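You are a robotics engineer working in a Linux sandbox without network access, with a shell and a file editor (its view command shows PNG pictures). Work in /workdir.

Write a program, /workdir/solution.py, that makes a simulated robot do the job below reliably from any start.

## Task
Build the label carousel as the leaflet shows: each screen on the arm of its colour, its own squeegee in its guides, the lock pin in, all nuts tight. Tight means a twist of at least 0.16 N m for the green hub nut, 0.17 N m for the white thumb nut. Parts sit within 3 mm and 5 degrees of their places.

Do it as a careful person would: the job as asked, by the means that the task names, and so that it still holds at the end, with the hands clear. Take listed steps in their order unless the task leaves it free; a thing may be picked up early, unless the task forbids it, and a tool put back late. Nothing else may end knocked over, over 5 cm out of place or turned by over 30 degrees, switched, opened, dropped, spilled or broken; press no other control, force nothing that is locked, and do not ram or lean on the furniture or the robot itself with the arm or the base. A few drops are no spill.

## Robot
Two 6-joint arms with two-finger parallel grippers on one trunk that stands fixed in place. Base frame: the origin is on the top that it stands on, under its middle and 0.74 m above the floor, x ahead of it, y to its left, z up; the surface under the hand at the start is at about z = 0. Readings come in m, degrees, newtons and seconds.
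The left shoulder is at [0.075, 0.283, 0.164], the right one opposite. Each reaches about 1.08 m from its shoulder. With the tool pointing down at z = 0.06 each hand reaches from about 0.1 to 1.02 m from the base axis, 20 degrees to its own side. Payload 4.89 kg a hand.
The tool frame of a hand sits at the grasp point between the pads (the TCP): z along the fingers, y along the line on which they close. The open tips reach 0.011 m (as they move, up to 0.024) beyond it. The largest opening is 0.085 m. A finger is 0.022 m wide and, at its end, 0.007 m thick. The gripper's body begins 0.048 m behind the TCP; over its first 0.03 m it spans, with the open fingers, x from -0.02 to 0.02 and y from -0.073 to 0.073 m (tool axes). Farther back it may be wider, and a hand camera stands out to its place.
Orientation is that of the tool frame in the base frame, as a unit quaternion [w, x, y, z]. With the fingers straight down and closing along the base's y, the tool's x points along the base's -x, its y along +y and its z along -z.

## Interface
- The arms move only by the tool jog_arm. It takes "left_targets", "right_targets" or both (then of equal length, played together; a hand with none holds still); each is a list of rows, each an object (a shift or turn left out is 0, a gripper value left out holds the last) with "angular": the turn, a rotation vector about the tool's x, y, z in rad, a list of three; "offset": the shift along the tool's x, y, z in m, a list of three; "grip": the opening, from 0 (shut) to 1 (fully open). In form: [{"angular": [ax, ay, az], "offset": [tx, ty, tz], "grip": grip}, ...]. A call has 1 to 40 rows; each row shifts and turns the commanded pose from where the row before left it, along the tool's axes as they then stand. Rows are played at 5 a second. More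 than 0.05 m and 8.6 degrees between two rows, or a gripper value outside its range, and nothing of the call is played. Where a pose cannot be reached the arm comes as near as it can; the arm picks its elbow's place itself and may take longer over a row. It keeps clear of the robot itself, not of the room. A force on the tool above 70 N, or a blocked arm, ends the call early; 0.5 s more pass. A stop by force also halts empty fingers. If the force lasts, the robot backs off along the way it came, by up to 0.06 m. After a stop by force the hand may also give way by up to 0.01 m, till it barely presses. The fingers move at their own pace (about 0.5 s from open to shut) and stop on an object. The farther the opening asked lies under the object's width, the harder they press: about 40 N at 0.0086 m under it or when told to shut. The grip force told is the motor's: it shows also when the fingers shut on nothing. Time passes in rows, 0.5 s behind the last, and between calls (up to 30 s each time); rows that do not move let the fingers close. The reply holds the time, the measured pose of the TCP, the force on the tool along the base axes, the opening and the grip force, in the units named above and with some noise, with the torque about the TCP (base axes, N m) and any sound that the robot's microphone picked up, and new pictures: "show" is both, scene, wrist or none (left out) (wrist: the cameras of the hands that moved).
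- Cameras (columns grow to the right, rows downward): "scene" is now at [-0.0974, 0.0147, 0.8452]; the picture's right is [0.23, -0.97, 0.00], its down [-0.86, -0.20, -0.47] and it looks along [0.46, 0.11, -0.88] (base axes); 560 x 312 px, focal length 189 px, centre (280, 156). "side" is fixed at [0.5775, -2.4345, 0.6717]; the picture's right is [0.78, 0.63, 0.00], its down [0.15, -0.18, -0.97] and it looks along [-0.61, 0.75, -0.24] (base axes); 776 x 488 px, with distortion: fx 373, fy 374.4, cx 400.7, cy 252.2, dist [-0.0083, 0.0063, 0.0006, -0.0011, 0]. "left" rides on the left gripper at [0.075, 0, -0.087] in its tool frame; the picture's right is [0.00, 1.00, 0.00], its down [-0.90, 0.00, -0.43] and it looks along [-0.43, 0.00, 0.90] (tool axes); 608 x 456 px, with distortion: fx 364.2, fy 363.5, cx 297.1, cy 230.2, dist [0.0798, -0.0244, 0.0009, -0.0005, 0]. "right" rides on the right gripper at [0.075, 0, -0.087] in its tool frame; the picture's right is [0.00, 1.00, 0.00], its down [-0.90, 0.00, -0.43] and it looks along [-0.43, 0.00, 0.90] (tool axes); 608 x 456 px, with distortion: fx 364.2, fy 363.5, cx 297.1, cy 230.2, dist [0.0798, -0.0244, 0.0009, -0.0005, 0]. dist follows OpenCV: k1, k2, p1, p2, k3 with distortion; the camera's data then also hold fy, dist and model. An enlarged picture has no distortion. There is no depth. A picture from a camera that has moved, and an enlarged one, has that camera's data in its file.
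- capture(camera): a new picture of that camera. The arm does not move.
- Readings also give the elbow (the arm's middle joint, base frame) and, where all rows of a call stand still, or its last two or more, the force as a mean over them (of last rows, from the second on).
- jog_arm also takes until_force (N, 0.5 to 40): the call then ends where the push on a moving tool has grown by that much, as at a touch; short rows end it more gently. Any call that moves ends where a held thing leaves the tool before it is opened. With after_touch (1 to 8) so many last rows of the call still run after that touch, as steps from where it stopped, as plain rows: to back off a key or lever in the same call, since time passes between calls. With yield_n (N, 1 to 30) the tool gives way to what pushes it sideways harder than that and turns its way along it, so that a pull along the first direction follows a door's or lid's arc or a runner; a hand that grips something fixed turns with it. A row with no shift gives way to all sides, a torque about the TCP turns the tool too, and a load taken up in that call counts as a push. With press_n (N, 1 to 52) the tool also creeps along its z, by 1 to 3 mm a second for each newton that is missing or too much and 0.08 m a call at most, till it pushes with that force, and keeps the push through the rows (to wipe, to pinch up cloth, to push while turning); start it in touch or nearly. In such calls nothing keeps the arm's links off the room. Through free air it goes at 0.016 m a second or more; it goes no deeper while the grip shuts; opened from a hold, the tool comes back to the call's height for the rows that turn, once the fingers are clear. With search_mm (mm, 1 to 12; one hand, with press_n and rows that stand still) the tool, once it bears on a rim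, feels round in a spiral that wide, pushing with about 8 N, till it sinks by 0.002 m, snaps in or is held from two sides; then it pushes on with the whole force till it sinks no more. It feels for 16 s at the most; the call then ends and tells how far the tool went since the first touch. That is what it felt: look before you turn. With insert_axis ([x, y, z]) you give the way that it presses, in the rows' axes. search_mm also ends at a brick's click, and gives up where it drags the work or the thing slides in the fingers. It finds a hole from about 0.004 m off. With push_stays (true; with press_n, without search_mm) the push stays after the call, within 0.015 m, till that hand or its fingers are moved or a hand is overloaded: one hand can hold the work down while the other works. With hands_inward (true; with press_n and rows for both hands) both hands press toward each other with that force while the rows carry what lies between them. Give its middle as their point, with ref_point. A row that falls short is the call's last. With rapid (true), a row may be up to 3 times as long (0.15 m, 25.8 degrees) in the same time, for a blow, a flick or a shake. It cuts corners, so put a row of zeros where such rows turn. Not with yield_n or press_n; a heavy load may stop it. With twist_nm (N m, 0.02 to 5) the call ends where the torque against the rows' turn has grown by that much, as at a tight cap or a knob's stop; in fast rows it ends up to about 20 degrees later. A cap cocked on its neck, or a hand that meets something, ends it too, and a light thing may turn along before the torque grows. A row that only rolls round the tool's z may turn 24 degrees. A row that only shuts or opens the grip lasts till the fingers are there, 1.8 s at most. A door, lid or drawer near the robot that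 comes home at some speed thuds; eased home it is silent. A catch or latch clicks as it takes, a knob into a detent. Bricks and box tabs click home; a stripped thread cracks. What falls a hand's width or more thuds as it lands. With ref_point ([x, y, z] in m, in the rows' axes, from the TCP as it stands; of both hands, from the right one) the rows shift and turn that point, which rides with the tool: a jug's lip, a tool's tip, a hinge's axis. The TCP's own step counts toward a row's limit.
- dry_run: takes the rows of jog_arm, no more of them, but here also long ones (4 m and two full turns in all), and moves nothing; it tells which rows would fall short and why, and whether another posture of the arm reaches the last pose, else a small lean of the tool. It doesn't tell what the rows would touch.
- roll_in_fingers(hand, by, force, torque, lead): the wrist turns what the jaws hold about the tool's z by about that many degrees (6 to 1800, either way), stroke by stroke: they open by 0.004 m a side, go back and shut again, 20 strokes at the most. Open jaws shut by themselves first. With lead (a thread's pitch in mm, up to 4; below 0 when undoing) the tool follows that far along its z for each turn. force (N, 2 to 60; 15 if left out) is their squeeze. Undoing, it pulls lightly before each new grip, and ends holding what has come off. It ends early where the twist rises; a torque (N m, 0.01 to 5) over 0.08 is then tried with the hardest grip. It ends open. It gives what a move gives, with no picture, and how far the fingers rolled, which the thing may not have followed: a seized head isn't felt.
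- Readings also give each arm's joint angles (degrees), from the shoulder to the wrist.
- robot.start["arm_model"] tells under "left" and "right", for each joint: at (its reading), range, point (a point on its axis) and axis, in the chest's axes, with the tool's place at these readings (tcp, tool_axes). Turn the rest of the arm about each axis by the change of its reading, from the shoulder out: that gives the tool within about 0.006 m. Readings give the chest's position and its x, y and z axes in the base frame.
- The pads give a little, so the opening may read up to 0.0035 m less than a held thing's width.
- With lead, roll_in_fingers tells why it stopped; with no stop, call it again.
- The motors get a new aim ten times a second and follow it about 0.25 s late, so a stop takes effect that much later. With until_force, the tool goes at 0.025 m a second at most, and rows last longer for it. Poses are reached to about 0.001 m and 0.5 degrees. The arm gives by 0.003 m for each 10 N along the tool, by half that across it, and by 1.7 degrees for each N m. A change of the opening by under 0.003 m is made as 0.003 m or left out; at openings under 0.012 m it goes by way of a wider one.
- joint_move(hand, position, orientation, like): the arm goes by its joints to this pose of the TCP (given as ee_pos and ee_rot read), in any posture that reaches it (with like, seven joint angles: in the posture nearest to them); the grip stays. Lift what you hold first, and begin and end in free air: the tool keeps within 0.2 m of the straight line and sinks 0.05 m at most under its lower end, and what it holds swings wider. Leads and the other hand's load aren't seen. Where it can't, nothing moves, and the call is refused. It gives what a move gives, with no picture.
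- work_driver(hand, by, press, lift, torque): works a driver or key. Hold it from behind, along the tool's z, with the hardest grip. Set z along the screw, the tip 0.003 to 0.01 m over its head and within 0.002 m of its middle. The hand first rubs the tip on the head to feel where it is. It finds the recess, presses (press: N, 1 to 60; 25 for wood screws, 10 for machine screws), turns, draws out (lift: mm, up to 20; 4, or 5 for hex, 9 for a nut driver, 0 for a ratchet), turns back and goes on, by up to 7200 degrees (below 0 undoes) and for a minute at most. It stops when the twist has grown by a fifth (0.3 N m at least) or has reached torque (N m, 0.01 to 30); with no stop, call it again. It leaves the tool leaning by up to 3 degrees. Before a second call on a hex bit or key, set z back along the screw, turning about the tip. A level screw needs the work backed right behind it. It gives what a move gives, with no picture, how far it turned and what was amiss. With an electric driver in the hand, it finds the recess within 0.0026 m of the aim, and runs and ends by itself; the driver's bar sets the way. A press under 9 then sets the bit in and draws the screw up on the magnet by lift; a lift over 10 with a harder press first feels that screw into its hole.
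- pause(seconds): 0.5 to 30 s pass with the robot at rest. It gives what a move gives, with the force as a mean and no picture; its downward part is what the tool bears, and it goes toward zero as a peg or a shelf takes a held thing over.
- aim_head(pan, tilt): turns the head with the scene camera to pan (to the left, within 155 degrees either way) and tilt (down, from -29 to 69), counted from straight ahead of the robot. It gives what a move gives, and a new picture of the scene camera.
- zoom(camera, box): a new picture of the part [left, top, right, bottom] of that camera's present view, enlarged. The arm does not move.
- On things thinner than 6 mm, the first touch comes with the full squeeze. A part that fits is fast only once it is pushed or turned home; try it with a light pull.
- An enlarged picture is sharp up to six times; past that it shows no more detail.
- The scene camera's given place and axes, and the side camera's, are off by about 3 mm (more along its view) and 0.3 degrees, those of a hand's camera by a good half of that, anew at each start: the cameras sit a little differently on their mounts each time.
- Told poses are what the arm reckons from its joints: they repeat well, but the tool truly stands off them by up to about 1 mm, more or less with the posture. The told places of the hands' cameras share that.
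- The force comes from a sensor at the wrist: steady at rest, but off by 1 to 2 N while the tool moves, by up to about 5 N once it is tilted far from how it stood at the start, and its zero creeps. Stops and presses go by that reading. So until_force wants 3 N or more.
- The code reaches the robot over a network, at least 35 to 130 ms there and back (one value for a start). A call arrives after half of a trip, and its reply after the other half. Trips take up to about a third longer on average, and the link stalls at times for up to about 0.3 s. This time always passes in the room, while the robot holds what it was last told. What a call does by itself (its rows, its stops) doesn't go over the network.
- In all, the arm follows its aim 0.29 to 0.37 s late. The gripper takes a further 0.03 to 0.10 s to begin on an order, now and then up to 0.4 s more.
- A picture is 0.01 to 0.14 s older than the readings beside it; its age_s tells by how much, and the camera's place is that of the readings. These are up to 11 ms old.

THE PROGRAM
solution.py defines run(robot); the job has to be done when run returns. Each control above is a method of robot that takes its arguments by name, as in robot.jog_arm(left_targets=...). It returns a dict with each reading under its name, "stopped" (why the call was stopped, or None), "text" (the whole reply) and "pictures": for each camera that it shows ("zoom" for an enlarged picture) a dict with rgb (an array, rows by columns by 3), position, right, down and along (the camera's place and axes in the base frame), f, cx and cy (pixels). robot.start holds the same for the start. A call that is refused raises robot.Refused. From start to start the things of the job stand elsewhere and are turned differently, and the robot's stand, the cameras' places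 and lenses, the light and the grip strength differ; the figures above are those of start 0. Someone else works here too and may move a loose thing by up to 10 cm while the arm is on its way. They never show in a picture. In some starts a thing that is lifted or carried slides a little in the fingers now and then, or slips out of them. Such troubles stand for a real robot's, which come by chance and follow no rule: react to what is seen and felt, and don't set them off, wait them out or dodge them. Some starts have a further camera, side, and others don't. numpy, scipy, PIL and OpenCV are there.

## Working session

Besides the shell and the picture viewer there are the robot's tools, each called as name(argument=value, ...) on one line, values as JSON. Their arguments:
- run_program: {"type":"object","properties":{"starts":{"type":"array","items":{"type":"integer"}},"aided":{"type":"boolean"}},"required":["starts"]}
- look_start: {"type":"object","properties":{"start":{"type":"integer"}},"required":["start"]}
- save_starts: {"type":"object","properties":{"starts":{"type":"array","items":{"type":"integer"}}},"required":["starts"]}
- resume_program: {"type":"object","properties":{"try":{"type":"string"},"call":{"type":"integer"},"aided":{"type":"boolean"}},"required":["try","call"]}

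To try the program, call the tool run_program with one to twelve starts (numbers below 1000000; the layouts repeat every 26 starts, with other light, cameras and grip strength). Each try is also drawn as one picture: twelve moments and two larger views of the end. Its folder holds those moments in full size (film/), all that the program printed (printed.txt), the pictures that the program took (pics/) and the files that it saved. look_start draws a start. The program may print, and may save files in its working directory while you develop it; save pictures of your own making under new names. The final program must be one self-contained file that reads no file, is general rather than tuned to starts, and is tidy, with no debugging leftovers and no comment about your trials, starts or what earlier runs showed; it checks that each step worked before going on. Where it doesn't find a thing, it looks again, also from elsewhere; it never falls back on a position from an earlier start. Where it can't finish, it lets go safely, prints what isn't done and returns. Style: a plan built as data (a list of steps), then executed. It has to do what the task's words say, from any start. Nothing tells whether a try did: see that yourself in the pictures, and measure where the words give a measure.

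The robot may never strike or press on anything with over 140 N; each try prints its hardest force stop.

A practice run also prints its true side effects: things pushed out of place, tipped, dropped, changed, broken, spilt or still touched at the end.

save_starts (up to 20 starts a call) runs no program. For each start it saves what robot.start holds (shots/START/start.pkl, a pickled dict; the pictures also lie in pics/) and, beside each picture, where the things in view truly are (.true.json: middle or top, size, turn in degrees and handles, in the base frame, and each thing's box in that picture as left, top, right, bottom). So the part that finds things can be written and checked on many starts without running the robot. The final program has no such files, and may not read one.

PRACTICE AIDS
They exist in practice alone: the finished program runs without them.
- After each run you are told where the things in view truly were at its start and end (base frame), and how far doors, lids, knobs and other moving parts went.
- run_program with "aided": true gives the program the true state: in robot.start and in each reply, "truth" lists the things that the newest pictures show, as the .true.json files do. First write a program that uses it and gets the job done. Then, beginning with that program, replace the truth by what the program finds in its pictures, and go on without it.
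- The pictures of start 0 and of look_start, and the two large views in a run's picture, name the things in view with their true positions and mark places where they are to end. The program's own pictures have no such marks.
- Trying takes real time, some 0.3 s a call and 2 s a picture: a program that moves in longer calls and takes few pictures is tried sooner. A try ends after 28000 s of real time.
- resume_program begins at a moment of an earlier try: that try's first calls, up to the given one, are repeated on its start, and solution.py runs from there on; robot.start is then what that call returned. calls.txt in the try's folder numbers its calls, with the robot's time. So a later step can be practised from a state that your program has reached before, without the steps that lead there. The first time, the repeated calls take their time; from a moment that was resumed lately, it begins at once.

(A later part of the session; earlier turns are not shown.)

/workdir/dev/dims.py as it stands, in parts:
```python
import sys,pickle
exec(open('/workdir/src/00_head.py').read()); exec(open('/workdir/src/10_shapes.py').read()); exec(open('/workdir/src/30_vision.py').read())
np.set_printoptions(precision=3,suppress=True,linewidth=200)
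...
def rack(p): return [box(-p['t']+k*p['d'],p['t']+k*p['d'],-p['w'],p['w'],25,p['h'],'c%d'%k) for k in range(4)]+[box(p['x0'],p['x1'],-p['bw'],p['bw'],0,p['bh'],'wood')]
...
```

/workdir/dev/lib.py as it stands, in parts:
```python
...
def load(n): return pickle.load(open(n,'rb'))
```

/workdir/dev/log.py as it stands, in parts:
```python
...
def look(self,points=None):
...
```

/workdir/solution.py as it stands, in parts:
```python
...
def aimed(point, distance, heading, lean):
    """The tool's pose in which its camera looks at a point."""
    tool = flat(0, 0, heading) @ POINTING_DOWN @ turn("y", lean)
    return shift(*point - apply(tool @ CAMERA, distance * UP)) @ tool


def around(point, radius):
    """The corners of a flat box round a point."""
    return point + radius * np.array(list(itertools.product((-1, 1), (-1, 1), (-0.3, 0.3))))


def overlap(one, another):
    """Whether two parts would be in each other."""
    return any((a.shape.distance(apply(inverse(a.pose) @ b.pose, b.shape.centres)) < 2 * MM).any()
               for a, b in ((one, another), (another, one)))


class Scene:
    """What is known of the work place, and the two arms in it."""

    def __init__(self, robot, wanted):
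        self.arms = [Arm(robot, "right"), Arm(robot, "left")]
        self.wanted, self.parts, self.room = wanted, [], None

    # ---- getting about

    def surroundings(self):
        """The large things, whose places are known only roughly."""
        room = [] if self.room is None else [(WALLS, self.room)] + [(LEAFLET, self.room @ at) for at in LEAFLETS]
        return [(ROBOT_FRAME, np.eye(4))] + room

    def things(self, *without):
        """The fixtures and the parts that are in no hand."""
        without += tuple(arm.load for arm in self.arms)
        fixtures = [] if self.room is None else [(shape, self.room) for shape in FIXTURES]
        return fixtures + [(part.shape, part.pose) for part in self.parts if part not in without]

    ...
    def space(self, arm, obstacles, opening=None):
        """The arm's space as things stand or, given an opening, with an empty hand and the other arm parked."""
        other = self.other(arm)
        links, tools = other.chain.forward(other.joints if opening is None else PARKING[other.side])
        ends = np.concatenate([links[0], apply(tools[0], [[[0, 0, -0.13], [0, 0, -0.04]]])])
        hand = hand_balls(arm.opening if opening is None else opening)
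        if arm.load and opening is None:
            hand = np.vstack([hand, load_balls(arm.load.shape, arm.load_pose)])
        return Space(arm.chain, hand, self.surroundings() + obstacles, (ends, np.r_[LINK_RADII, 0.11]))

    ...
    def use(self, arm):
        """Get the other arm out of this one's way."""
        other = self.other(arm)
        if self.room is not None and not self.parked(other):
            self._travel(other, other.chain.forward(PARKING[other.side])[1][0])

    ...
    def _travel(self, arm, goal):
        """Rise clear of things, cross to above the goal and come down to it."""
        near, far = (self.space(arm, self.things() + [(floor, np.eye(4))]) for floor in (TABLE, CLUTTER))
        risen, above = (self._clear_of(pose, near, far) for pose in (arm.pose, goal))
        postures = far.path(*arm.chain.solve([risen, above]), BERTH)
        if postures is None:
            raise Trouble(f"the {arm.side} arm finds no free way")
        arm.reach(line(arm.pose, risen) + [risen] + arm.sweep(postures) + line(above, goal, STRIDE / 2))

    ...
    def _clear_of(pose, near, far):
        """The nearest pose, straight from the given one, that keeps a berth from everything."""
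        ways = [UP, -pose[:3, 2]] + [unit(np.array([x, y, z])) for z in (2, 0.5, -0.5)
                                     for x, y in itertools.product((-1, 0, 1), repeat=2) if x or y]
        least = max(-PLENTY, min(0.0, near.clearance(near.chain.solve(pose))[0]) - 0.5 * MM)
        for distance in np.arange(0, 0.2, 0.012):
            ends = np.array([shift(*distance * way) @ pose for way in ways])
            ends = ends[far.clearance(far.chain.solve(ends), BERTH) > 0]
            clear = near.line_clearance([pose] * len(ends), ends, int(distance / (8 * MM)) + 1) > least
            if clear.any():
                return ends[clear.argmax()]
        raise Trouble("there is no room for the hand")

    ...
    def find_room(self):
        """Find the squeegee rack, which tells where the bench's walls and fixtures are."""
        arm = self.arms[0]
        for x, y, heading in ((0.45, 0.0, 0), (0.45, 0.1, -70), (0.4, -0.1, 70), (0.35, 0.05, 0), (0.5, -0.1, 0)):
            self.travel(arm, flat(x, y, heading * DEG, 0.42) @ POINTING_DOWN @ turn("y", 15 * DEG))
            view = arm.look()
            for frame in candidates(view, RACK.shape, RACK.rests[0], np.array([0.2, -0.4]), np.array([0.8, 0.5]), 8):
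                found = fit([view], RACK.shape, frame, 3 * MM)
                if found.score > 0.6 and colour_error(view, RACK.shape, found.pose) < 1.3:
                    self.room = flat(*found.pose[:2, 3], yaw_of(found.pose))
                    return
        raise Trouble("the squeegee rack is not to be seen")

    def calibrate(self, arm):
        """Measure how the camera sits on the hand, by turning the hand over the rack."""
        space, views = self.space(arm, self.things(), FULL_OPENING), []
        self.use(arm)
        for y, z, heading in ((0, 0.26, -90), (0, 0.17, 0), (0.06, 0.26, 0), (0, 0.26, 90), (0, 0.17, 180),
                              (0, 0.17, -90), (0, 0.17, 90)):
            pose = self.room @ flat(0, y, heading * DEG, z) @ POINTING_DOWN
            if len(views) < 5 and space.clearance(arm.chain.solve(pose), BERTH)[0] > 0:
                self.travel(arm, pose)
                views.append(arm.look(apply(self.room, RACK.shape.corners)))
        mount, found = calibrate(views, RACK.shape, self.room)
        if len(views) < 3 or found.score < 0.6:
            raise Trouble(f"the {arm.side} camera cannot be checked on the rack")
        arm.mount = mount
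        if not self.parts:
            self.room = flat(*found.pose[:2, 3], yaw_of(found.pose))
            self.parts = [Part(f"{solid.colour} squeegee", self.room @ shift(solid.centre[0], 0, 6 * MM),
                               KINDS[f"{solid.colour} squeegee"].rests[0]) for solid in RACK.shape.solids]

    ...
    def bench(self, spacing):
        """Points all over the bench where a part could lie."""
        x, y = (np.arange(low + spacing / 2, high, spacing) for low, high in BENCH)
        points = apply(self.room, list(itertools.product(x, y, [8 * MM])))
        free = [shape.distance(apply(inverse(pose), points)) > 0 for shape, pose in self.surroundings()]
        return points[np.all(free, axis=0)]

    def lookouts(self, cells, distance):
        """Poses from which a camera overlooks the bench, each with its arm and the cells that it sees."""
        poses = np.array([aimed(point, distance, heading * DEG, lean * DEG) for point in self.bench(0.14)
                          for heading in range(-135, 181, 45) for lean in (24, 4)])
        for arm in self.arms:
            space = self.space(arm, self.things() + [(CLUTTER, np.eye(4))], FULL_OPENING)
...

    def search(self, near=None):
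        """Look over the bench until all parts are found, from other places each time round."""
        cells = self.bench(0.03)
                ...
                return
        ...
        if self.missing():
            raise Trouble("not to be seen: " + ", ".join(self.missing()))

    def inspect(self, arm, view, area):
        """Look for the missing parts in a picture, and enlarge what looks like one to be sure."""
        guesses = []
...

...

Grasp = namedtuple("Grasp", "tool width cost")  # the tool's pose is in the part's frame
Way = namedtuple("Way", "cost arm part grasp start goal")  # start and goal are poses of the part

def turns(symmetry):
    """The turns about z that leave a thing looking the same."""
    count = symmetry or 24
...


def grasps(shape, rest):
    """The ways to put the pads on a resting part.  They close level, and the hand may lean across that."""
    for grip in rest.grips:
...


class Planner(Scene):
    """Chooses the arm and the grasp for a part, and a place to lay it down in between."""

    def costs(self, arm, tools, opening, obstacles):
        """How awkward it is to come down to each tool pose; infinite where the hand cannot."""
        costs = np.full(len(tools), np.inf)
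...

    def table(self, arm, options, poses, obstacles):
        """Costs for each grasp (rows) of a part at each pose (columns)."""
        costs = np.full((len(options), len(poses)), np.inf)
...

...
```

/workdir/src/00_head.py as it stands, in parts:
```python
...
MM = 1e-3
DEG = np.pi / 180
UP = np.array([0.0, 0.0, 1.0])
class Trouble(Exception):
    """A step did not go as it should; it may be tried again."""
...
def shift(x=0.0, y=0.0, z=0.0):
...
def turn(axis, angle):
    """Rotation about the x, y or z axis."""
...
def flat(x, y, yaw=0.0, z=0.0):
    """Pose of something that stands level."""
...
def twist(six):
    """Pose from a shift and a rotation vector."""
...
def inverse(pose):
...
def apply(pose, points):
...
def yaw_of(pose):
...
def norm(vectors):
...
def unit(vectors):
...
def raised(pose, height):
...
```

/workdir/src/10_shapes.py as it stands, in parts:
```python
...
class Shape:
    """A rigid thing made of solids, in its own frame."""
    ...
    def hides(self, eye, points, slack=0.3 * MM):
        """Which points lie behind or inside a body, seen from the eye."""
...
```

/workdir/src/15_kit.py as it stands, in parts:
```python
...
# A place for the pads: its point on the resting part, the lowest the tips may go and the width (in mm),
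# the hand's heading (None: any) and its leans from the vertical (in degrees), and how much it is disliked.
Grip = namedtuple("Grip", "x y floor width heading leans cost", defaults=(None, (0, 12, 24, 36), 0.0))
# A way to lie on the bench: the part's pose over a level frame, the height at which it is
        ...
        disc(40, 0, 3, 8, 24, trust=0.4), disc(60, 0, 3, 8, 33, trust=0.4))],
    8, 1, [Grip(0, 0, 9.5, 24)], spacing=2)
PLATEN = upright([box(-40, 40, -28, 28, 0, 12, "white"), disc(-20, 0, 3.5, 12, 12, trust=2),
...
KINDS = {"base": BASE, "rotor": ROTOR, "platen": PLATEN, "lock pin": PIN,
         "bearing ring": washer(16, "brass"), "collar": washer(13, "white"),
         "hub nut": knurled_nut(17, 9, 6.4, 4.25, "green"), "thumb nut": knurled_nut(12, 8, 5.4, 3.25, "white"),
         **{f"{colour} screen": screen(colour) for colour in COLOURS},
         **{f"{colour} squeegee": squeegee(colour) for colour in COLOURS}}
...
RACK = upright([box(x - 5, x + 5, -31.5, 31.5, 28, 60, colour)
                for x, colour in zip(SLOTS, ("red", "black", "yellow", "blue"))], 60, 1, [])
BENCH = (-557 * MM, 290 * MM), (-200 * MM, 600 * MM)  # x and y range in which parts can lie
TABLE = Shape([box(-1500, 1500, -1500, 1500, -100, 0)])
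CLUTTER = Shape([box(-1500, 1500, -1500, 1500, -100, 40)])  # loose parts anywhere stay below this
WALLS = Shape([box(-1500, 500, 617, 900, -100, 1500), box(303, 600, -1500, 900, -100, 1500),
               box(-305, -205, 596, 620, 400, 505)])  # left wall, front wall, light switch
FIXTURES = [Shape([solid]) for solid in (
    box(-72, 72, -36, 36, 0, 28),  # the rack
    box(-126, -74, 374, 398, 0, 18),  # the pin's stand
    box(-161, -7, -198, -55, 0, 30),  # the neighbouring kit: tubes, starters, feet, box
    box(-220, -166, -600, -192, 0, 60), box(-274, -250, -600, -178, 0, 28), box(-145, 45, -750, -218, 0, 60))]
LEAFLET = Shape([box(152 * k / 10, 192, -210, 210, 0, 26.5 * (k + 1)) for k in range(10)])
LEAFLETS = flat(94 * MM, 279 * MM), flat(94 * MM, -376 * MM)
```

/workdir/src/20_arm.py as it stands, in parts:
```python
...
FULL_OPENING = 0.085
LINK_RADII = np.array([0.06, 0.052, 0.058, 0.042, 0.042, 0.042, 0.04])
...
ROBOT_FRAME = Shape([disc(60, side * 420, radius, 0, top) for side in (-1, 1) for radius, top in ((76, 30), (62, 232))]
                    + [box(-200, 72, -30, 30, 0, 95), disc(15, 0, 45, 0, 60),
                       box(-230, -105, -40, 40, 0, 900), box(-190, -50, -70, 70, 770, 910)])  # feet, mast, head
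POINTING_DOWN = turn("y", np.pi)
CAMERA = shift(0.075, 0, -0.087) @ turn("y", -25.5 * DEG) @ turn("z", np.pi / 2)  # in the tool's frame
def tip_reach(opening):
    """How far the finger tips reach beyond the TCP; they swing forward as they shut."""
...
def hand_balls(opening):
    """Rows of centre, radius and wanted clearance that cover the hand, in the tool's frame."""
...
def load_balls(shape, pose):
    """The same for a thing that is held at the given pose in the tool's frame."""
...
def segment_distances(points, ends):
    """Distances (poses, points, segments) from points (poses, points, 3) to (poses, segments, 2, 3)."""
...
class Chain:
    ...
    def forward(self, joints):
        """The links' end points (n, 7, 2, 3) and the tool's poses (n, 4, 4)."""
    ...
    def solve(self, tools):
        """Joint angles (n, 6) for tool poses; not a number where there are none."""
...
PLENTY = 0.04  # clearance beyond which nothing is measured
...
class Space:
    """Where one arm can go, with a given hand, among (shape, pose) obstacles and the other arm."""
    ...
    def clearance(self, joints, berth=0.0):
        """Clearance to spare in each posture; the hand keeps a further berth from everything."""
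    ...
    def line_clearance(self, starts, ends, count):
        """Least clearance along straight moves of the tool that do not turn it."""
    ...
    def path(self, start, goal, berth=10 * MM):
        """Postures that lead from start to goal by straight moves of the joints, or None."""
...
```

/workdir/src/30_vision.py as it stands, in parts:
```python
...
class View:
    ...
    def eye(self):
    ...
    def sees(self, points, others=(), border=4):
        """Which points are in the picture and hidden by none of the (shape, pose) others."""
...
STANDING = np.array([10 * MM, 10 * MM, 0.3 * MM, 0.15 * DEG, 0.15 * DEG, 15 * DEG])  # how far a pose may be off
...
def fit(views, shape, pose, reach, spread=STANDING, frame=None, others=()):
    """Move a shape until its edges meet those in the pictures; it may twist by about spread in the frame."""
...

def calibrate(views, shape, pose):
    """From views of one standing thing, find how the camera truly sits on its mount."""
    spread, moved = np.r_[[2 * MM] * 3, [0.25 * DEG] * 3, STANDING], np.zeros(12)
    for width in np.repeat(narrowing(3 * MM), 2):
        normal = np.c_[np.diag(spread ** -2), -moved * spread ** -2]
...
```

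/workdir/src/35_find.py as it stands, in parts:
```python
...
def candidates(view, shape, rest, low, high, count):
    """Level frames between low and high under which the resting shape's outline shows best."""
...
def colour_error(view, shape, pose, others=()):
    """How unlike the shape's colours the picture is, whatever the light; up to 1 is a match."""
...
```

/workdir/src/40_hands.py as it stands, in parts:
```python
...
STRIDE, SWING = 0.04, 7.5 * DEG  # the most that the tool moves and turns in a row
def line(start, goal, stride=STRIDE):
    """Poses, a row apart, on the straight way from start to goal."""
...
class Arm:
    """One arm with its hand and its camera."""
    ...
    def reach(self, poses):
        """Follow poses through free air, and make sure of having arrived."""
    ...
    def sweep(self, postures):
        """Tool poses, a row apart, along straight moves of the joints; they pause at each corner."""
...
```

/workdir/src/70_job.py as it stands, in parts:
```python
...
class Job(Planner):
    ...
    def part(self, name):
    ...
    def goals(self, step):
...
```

```bash
cd /workdir && python3 - <<'E'
import re
def sub(f,a,b,c=1):
    s=open(f).read(); assert a in s,(f,a); open(f,'w').write(s.replace(a,b,c))
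# ---- kit
sub('src/15_kit.py','''    8, 1, [Grip(0, 0, 9.5, 24)], spacing=2)''','''    8, 1, [Grip(0, 0, 9.5, 23, 22.5 + 45 * k, (0, 12, 24)) for k in range(4)], spacing=2)''')
sub('src/15_kit.py','''# the hand's heading (None: any) and its leans from the vertical (in degrees), and how much it is disliked.
Grip = namedtuple("Grip", "x y floor width heading leans cost", defaults=(None, (0, 12, 24, 36), 0.0))''',
'''# the hand's heading and its leans from the vertical (in degrees), and how much it is disliked.
Grip = namedtuple("Grip", "x y floor width heading leans cost", defaults=(0, (0, 12, 24, 36), 0.0))''')
sub('src/15_kit.py','''TABLE = Shape(''','''MAT = (-430 * MM, 90 * MM), (-60 * MM, 540 * MM)  # and in which they may be laid down
TABLE = Shape(''')
# ---- vision
sub('src/30_vision.py','''def calibrate(views, shape, pose):
    """From views of one standing thing, find how the camera truly sits on its mount."""
    spread, moved = np.r_[[2 * MM] * 3, [0.25 * DEG] * 3, STANDING], np.zeros(12)
''','''def best_fit(views, shape, pose, spread=STANDING, frame=None, others=()):
    """Fit a shape from its supposed pose and, while the match is poor, from poses round that."""
    frame = shift(*apply(pose, shape.middle)) if frame is None else frame
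    best = fit(views, shape, pose, 2.5 * MM, spread, frame, others)
    steps = np.r_[[4 * MM] * 3, [min(3.5 * MM / shape.radius, 12 * DEG)] * 3]
    for times, axis in itertools.product((1, -1, 2, -2, 3, -3), range(6)):
        if best.score > 0.8:
            break
        if abs(times) * steps[axis] < 2.5 * spread[axis]:
            start = frame @ twist(np.eye(6)[axis] * times * steps) @ inverse(frame) @ pose
            found = fit(views, shape, start, 2.5 * MM, spread, frame, others)
            if found.score > best.score + 0.02 and found.count > best.count:
                best = found
    return best


def calibrate(views, shape, pose, guess):
    """From views of one standing thing, find how the camera truly sits on its mount."""
    spread, moved = np.r_[[2 * MM] * 3, [0.25 * DEG] * 3, STANDING], np.r_[guess, np.zeros(10)]
''')
E
cat > src/50_scene.py <<'E'
# ---------------------------------------------------------------- the work place: moving in it, searching it

BERTH = 10 * MM
PARKING = {"left": np.array([80, -3, 24, 21, 90, 0]) * DEG, "right": np.array([-20, -5, 80, 75, 90, -20]) * DEG}


@dataclass(eq=False)
class Part:
    name: str
    pose: np.ndarray
    rest: Rest = None  # how it lies, while it is loose
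    step: tuple = None  # the step that has put it on the carousel

    @property
    def shape(self):
        return KINDS[self.name].shape

    @property
    def middle(self):
        return apply(self.pose, self.shape.middle)

    @property
    def outline(self):
        """Points round the part, with some room to spare."""
        return apply(self.pose, self.shape.corners + 8 * MM * np.sign(self.shape.corners - self.shape.middle))


def aimed(point, distance, heading, lean):
    """The tool's pose in which its camera looks at a point."""
    tool = flat(0, 0, heading) @ POINTING_DOWN @ turn("y", lean)
    return shift(*point - apply(tool @ CAMERA, distance * UP)) @ tool


def around(point, radius):
    """The corners of a flat box round a point."""
    return point + radius * np.array(list(itertools.product((-1, 1), (-1, 1), (-0.3, 0.3))))


def distances(things, points):
    """How far each point is from the nearest of some (shape, pose) things."""
    return np.min([shape.distance(apply(inverse(pose), points)) for shape, pose in things], axis=0)


def overlap(one, another):
    """Whether two parts would be in each other."""
    return any((distances([(a.shape, a.pose)], apply(b.pose, b.shape.centres)) < 2 * MM).any()
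               for a, b in ((one, another), (another, one)))


def convincing(view, shape, found, others=()):
    """Whether a fit shows that the thing is really there."""
    return found.score > 0.62 and found.count > 15 and colour_error(view, shape, found.pose, others) < 1.7


class Scene:
    """What is known of the work place, and the two arms in it."""

    def __init__(self, robot, wanted):
        self.arms = [Arm(robot, "right"), Arm(robot, "left")]
        self.wanted, self.parts, self.room = wanted, [], None
        self.last_seen = None  # where the part that went missing last was

    # ---- getting about

    def surroundings(self):
        """The large things, whose places are known only roughly."""
        room = [] if self.room is None else [(WALLS, self.room)] + [(LEAFLET, self.room @ at) for at in LEAFLETS]
        return [(ROBOT_FRAME, np.eye(4))] + room

    def fixtures(self):
        return [] if self.room is None else [(shape, self.room) for shape in FIXTURES]

    def things(self, *without):
        """The fixtures and the parts that are in no hand."""
        without += tuple(arm.load for arm in self.arms)
        return self.fixtures() + [(part.shape, part.pose) for part in self.parts if part not in without]

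    def other(self, arm):
        return self.arms[1 - self.arms.index(arm)]

    def space(self, arm, obstacles, opening=None):
        """The arm's space as things stand or, given an opening, with an empty hand and the other arm parked."""
        other = self.other(arm)
        links, tools = other.chain.forward(other.joints if opening is None else PARKING[other.side])
        ends = np.concatenate([links[0], apply(tools[0], [[[0, 0, -0.13], [0, 0, -0.04]]])])
        hand = hand_balls(arm.opening if opening is None else opening)
        if arm.load and opening is None:
            hand = np.vstack([hand, load_balls(arm.load.shape, arm.load_pose)])
        return Space(arm.chain, hand, self.surroundings() + obstacles, (ends, np.r_[LINK_RADII, 0.11]))

    @staticmethod
    def parked(arm):
        return np.abs(arm.joints - PARKING[arm.side]).max() < 5 * DEG

    def park(self, arm):
        if not self.parked(arm):
            self._travel(arm, arm.chain.forward(PARKING[arm.side])[1][0])

    def use(self, arm):
        """Get the other arm out of this one's way."""
        if self.room is not None:
            self.park(self.other(arm))

    def travel(self, arm, goal):
        self.use(arm)
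        self._travel(arm, goal)

    def _travel(self, arm, goal):
        """Rise clear of things, cross to above the goal and come down to it."""
        near, far = (self.space(arm, self.things() + [(floor, np.eye(4))]) for floor in (TABLE, CLUTTER))
        risen, above = (self._clear_of(pose, near, far) for pose in (arm.pose, goal))
        postures = far.path(*arm.chain.solve([risen, above]), BERTH)
        if postures is None:
            raise Trouble(f"the {arm.side} arm finds no free way")
        arm.reach(line(arm.pose, risen) + [risen] + arm.sweep(postures) + line(above, goal, STRIDE / 2))

    @staticmethod
    def _clear_of(pose, near, far):
        """The nearest pose, straight from the given one, that keeps a berth from everything."""
        ways = [UP, -pose[:3, 2]] + [unit(np.array([x, y, z])) for z in (2, 0.5, -0.5)
                                     for x, y in itertools.product((-1, 0, 1), repeat=2) if x or y]
        least = max(-PLENTY, min(0.0, near.clearance(near.chain.solve(pose))[0]) - 0.5 * MM)
        for distance in np.arange(0, 0.2, 0.012):
            ends = np.array([shift(*distance * way) @ pose for way in ways])
            ends = ends[far.clearance(far.chain.solve(ends), BERTH) > 0]
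            clear = near.line_clearance([pose] * len(ends), ends, int(distance / (8 * MM)) + 1) > least
            if clear.any():
                return ends[clear.argmax()]
        raise Trouble("there is no room for the hand")

    # ---- getting to know the room and the cameras

    def find_room(self):
        """Find the squeegee rack, which tells where the bench's walls and fixtures are."""
        arm = self.arms[0]
        for x, y, heading in ((0.45, 0.0, 0), (0.45, 0.1, -70), (0.4, -0.1, 70), (0.35, 0.05, 0), (0.5, -0.1, 0)):
            self.travel(arm, flat(x, y, heading * DEG, 0.42) @ POINTING_DOWN @ turn("y", 15 * DEG))
            view = arm.look()
            for frame in candidates(view, RACK.shape, RACK.rests[0], np.array([0.2, -0.4]), np.array([0.8, 0.5]), 8):
                found = fit([view], RACK.shape, frame, 3 * MM)
                if found.score > 0.6 and colour_error(view, RACK.shape, found.pose) < 1.3:
                    self.room = flat(*found.pose[:2, 3], yaw_of(found.pose))
                    return
        raise Trouble("the squeegee rack is not to be seen")

    def calibrate(self, arm):
        """Measure how the camera sits on the hand, by turning the hand over the rack."""
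        space, views = self.space(arm, self.things(), FULL_OPENING), []
        self.use(arm)
        for y, z, heading in ((0, 0.26, -90), (0, 0.17, 0), (0.06, 0.26, 0), (0, 0.26, 90), (0, 0.17, 180),
                              (0, 0.17, -90), (0, 0.17, 90)):
            pose = self.room @ flat(0, y, heading * DEG, z) @ POINTING_DOWN
            if len(views) < 5 and space.clearance(arm.chain.solve(pose), BERTH)[0] > 0:
                self.travel(arm, pose)
                views.append(arm.look(apply(self.room, RACK.shape.corners)))
        guesses = np.array([(0, 0), (1, 1), (1, -1), (-1, 1), (-1, -1)]) * 2.5 * MM
        mount, found = max((calibrate(views, RACK.shape, self.room, guess) for guess in guesses),
                           key=lambda result: result[1].score)
        if len(views) < 3 or found.score < 0.6:
            raise Trouble(f"the {arm.side} camera cannot be checked on the rack")
        arm.mount = mount
        if not self.parts:
            self.room = flat(*found.pose[:2, 3], yaw_of(found.pose))
            self.parts = [Part(f"{solid.colour} squeegee", self.room @ shift(solid.centre[0], 0, 6 * MM),
                               KINDS[f"{solid.colour} squeegee"].rests[0]) for solid in RACK.shape.solids]

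    # ---- finding the parts

    def missing(self):
        return self.wanted - Counter(part.name for part in self.parts)

    def forget(self, part, why):
        """Give up what was known of a part, so that it is searched for again."""
        self.parts.remove(part)
        self.last_seen = part.middle * [1, 1, 0]
        raise Trouble(f"the {part.name} {why}")

    def bench(self, spacing, area=BENCH):
        """Points all over the bench where a part could lie."""
        x, y = (np.arange(low + spacing / 2, high, spacing) for low, high in area)
        points = apply(self.room, list(itertools.product(x, y, [8 * MM])))
        return points[distances(self.surroundings(), points) > 0]

    def lookouts(self, cells, distance):
        """Poses from which a camera overlooks the bench, each with its arm and the cells that it sees."""
        poses = np.array([aimed(point, distance, heading * DEG, lean * DEG) for point in self.bench(0.14)
                          for heading in range(-135, 181, 45) for lean in (24, 4)])
        screens = self.surroundings() + [(part.shape, part.pose) for part in self.parts if part.step]
        for arm in self.arms:
            space = self.space(arm, self.things() + [(CLUTTER, np.eye(4))], FULL_OPENING)
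            postures = arm.chain.solve(poses)
            free = space.clearance(postures, BERTH) > 15 * MM
            for links, pose in zip(arm.chain.forward(postures[free])[0], poses[free]):
                camera = pose @ CAMERA
                local = apply(inverse(camera), cells)
                across, down = np.abs(local[:, 0]) / local[:, 2], local[:, 1] / local[:, 2]
                seen = (across < 0.68) & (down > -0.5) & ((down < 0.06) | ((across < 0.2) & (down < 0.45)))
                for shape, at in screens:
                    seen[seen] = ~shape.hides(apply(inverse(at), camera[:3, 3]), apply(inverse(at), cells[seen]))
                sights = cells[seen] + np.linspace(0.2, 0.8, 6)[:, None, None] * (camera[:3, 3] - cells[seen])
                gaps = segment_distances(sights, np.concatenate([links[:4], space.other_arm[0]])[None])
                seen[seen] = gaps.min((0, 2)) > 0.075
                yield arm, pose, seen

    def search(self):
        """Look over the bench until all parts are found, from other places each time round."""
        for distance in (0.44, 0.3, 0.37):
            if not self.missing():
                return
            cells = self.bench(0.03)
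            interest = np.ones(len(cells))
            if self.last_seen is not None:
                interest = 0.02 + np.exp(-(norm(cells - self.last_seen) / 0.12) ** 2)
            arms, poses, seen = zip(*self.lookouts(cells, distance))
            busy = np.array([not self.parked(arm) for arm in arms])
            while self.missing() and (np.array(seen) @ interest).any():
                best = int(np.argmax(np.array(seen) @ interest * np.where(busy, 1, 0.5)))
                arm, busy = arms[best], np.array([arm is arms[best] for arm in arms])
                interest[seen[best]] = 0
                self.travel(arm, poses[best])
                if arm.opening < FULL_OPENING - 5 * MM:
                    arm.grip(FULL_OPENING)
                self.inspect(arm, arm.look(), apply(self.room, [[*corner, 0] for corner in zip(*BENCH)])[:, :2])
        if self.missing():
            raise Trouble("not to be seen: " + ", ".join(self.missing()))

    def inspect(self, arm, view, area):
        """Look for the missing parts in a picture, and enlarge what looks like one to be sure."""
        guesses, solid = [], self.surroundings() + self.fixtures()[2:]
        for name in self.missing():
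            shape = KINDS[name].shape
            for rest in KINDS[name].rests:
                for frame in candidates(view, shape, rest, *area, 14):
                    guess = Part(name, frame @ rest.pose, rest)
                    if distances(solid, guess.middle) > -10 * MM and colour_error(view, shape, guess.pose) < 2.2:
                        found = fit([view], shape, guess.pose, 3 * MM)
                        guess.pose, error = found.pose, colour_error(view, shape, found.pose)
                        if found.score > 0.45 and error < 1.8:
                            guesses.append((found.score - 0.2 * error, guess))
        for _, guess in sorted(guesses, key=lambda guess: -guess[0]):
            clashes = [part for part in self.parts if overlap(guess, part)]
            if guess.name in self.missing() and all(
                    not part.step and part.shape.radius < 0.7 * guess.shape.radius for part in clashes):
                close, others = arm.look(guess.outline), self.things(*clashes)
                found = best_fit([close], guess.shape, guess.pose, others=others)
                if convincing(close, guess.shape, found, others):
                    guess.pose = found.pose
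                    self.parts = [part for part in self.parts if part not in clashes] + [guess]


E
cat > src/60_ways.py <<'E'
# ---------------------------------------------------------------- choosing how to take and set down a part

ABOVE = 0.07  # the hand comes straight down on a part from this height, and leaves the same way
GAP = 5 * MM  # between an opened finger and the part

Grasp = namedtuple("Grasp", "tool width cost")  # the tool's pose is in the part's frame
Way = namedtuple("Way", "cost arm part grasp start goal")  # start and goal are poses of the part


def turns(symmetry):
    """The turns about z that leave a thing looking the same."""
    count = symmetry or 24
    return [turn("z", 2 * np.pi * k / count) for k in range(count)]


def grasps(shape, rest):
    """The ways to put the pads on a resting part.  They close level, and the hand may lean across that."""
    for grip in rest.grips:
        width = grip.width * MM
        headings = [grip.heading, grip.heading + 180] if rest.symmetry == 1 else [grip.heading]
        for heading, lean in itertools.product(headings, sorted({*grip.leans, *(-lean for lean in grip.leans)})):
            side = 11 * MM if lean >= 0 else -11 * MM  # the lower corner of the tips
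            corner = flat(grip.x * MM, grip.y * MM, heading * DEG, grip.floor * MM) @ shift(side * (1 - abs(lean) / 45))
            tool = (inverse(rest.pose) @ corner @ POINTING_DOWN @ turn("y", lean * DEG)
                    @ shift(side, 0, -tip_reach(width)))
            balls = hand_balls(width + 2 * GAP)
            if (shape.distance(apply(tool, balls[:, :3])) > balls[:, 3] + balls[:, 4]).all():
                yield Grasp(tool, width, grip.cost)


def alike(pose, rest):
    """The poses in which a resting part looks as it does in the given one."""
    return [pose @ inverse(rest.pose) @ spin @ rest.pose for spin in turns(rest.symmetry)]


def cheapest(ways):
    return min(ways, key=lambda way: way.cost, default=None)


class Planner(Scene):
    """Chooses the arm and the grasp for a part, and a place to lay it down in between."""

    def costs(self, arm, tools, opening, obstacles):
        """How awkward it is to come down to each tool pose; infinite where the hand cannot."""
        costs = np.full(len(tools), np.inf)
        tops = raised(tools, ABOVE)
        free = self.space(arm, obstacles + [(TABLE, np.eye(4))], opening).line_clearance(tools, tops, 4) > 0
        if free.any():
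            postures, space = arm.chain.solve(tools[free]), self.space(arm, [], opening)
            room = np.minimum(space.clearance(postures), space.clearance(arm.chain.solve(tops[free])))
            margin = np.minimum(postures - arm.chain.low, arm.chain.high - postures).min(1)
            lean = np.arccos(np.clip(-tools[free, 2, 2], -1, 1))
            costs[free] = (np.clip(1 - room / 0.03, 0, 1) ** 2 + 0.5 * np.clip(1 - margin / (25 * DEG), 0, 1) ** 2
                           + (lean / (50 * DEG)) ** 2 + 0.03 * postures[:, 5] ** 2)
        return costs

    def table(self, arm, options, poses, obstacles):
        """Costs for each grasp (rows) of a part at each pose (columns)."""
        costs = np.full((len(options), len(poses)), np.inf)
        for width in {grasp.width for grasp in options}:
            rows = [row for row, grasp in enumerate(options) if grasp.width == width]
            tools = np.array([pose @ options[row].tool for row in rows for pose in poses])
            costs[rows] = self.costs(arm, tools, width + 2 * GAP, obstacles).reshape(len(rows), -1)
        return costs

    def usable(self, options, poses, obstacles):
        """Each arm and grasp that works at one of the poses, with its cost and the best of those poses."""
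        return [(costs.min() + grasp.cost, arm, grasp, poses[costs.argmin()]) for arm in self.arms
                for grasp, costs in zip(options, self.table(arm, options, poses, obstacles))
                if np.isfinite(costs.min())]

    def takings(self, part, ghosts=()):
        """The ways to take a part from where it lies, were the ghosts there too."""
        options = list(grasps(part.shape, part.rest))
        return self.usable(options, alike(part.pose, part.rest), self.things(part) + list(ghosts))

    def onward(self, begun, poses, obstacles):
        """The costs (rows) of going on with each usable arm and grasp to each pose (columns)."""
        costs = np.full((len(begun), len(poses)), np.inf)
        for arm in self.arms:
            rows = [row for row, entry in enumerate(begun) if entry[1] is arm]
            costs[rows] = self.table(arm, [begun[row][2] for row in rows], poses, obstacles)
        return costs + np.array([entry[0] for entry in begun]).reshape(-1, 1)

    def direct(self, part, goals, suits):
        """The best way to take a part and bring it to one of the goals, with a grasp that suits."""
        begun = [entry for entry in self.takings(part) if suits(entry[2])]
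        return cheapest(Way(costs.min() + 0.2 * self.parked(arm), arm, part, grasp, start, goals[costs.argmin()])
                        for (_, arm, grasp, start), costs in zip(begun, self.onward(begun, goals, self.things(part)))
                        if np.isfinite(costs.min()))

    def spots(self, shape, rest, obstacles):
        """Places on the mat, the roomiest first, each with the poses in which a part lies free there."""
        heights = np.array([[0, 0, 0], [0, 0, 0.03], [0, 0, 0.06]])[:, None]
        obstacles, points = obstacles + self.surroundings(), self.bench(0.04, MAT)
        room = np.minimum(distances(obstacles, points + heights).min(0), shape.radius + 0.05)
        centred = shift(*-apply(rest.pose, shape.middle) * [1, 1, 0]) @ rest.pose
        outline = load_balls(shape, centred)[:, :3]
        for x, y, _ in points[np.argsort(0.1 * norm(points[:, :2] - [0.35, 0.05]) - room)]:
            frames = [flat(x, y) @ spin for spin in turns(0 if rest.symmetry else 1)[::2]]
            poses = [frame @ centred for frame in frames
                     if distances(obstacles, apply(frame, outline) + heights).min() > 15 * MM]
            if poses:
                yield poses

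    def detour(self, part, goals, suits, ghosts):
        """The best way to lay a part down clear of the ghosts, where it can be taken to one of the goals."""
        begun, now, ways = self.takings(part), self.things(part), []
        options = [grasp for grasp in grasps(part.shape, part.rest) if suits(grasp)]
        ending = self.usable(options, goals, now)
        for count, poses in enumerate(self.spots(part.shape, part.rest, now + ghosts) if begun and ending else []):
            spun = [same for pose in poses for same in alike(pose, part.rest)[::1 if part.rest.symmetry else 2]]
            onward = self.onward(ending, spun, now + ghosts).min(0).reshape(len(poses), -1).min(1)
            costs = self.onward(begun, spun, now) + np.repeat(onward, len(spun) // len(poses))
            row, column = np.unravel_index(costs.argmin(), costs.shape)
            if np.isfinite(costs[row, column]):
                ways.append(Way(costs[row, column], begun[row][1], part, *begun[row][2:], spun[column]))
            if len(ways) >= 5 or count >= 60:
                break
        return cheapest(ways)


E
```

```text
(no output)
```

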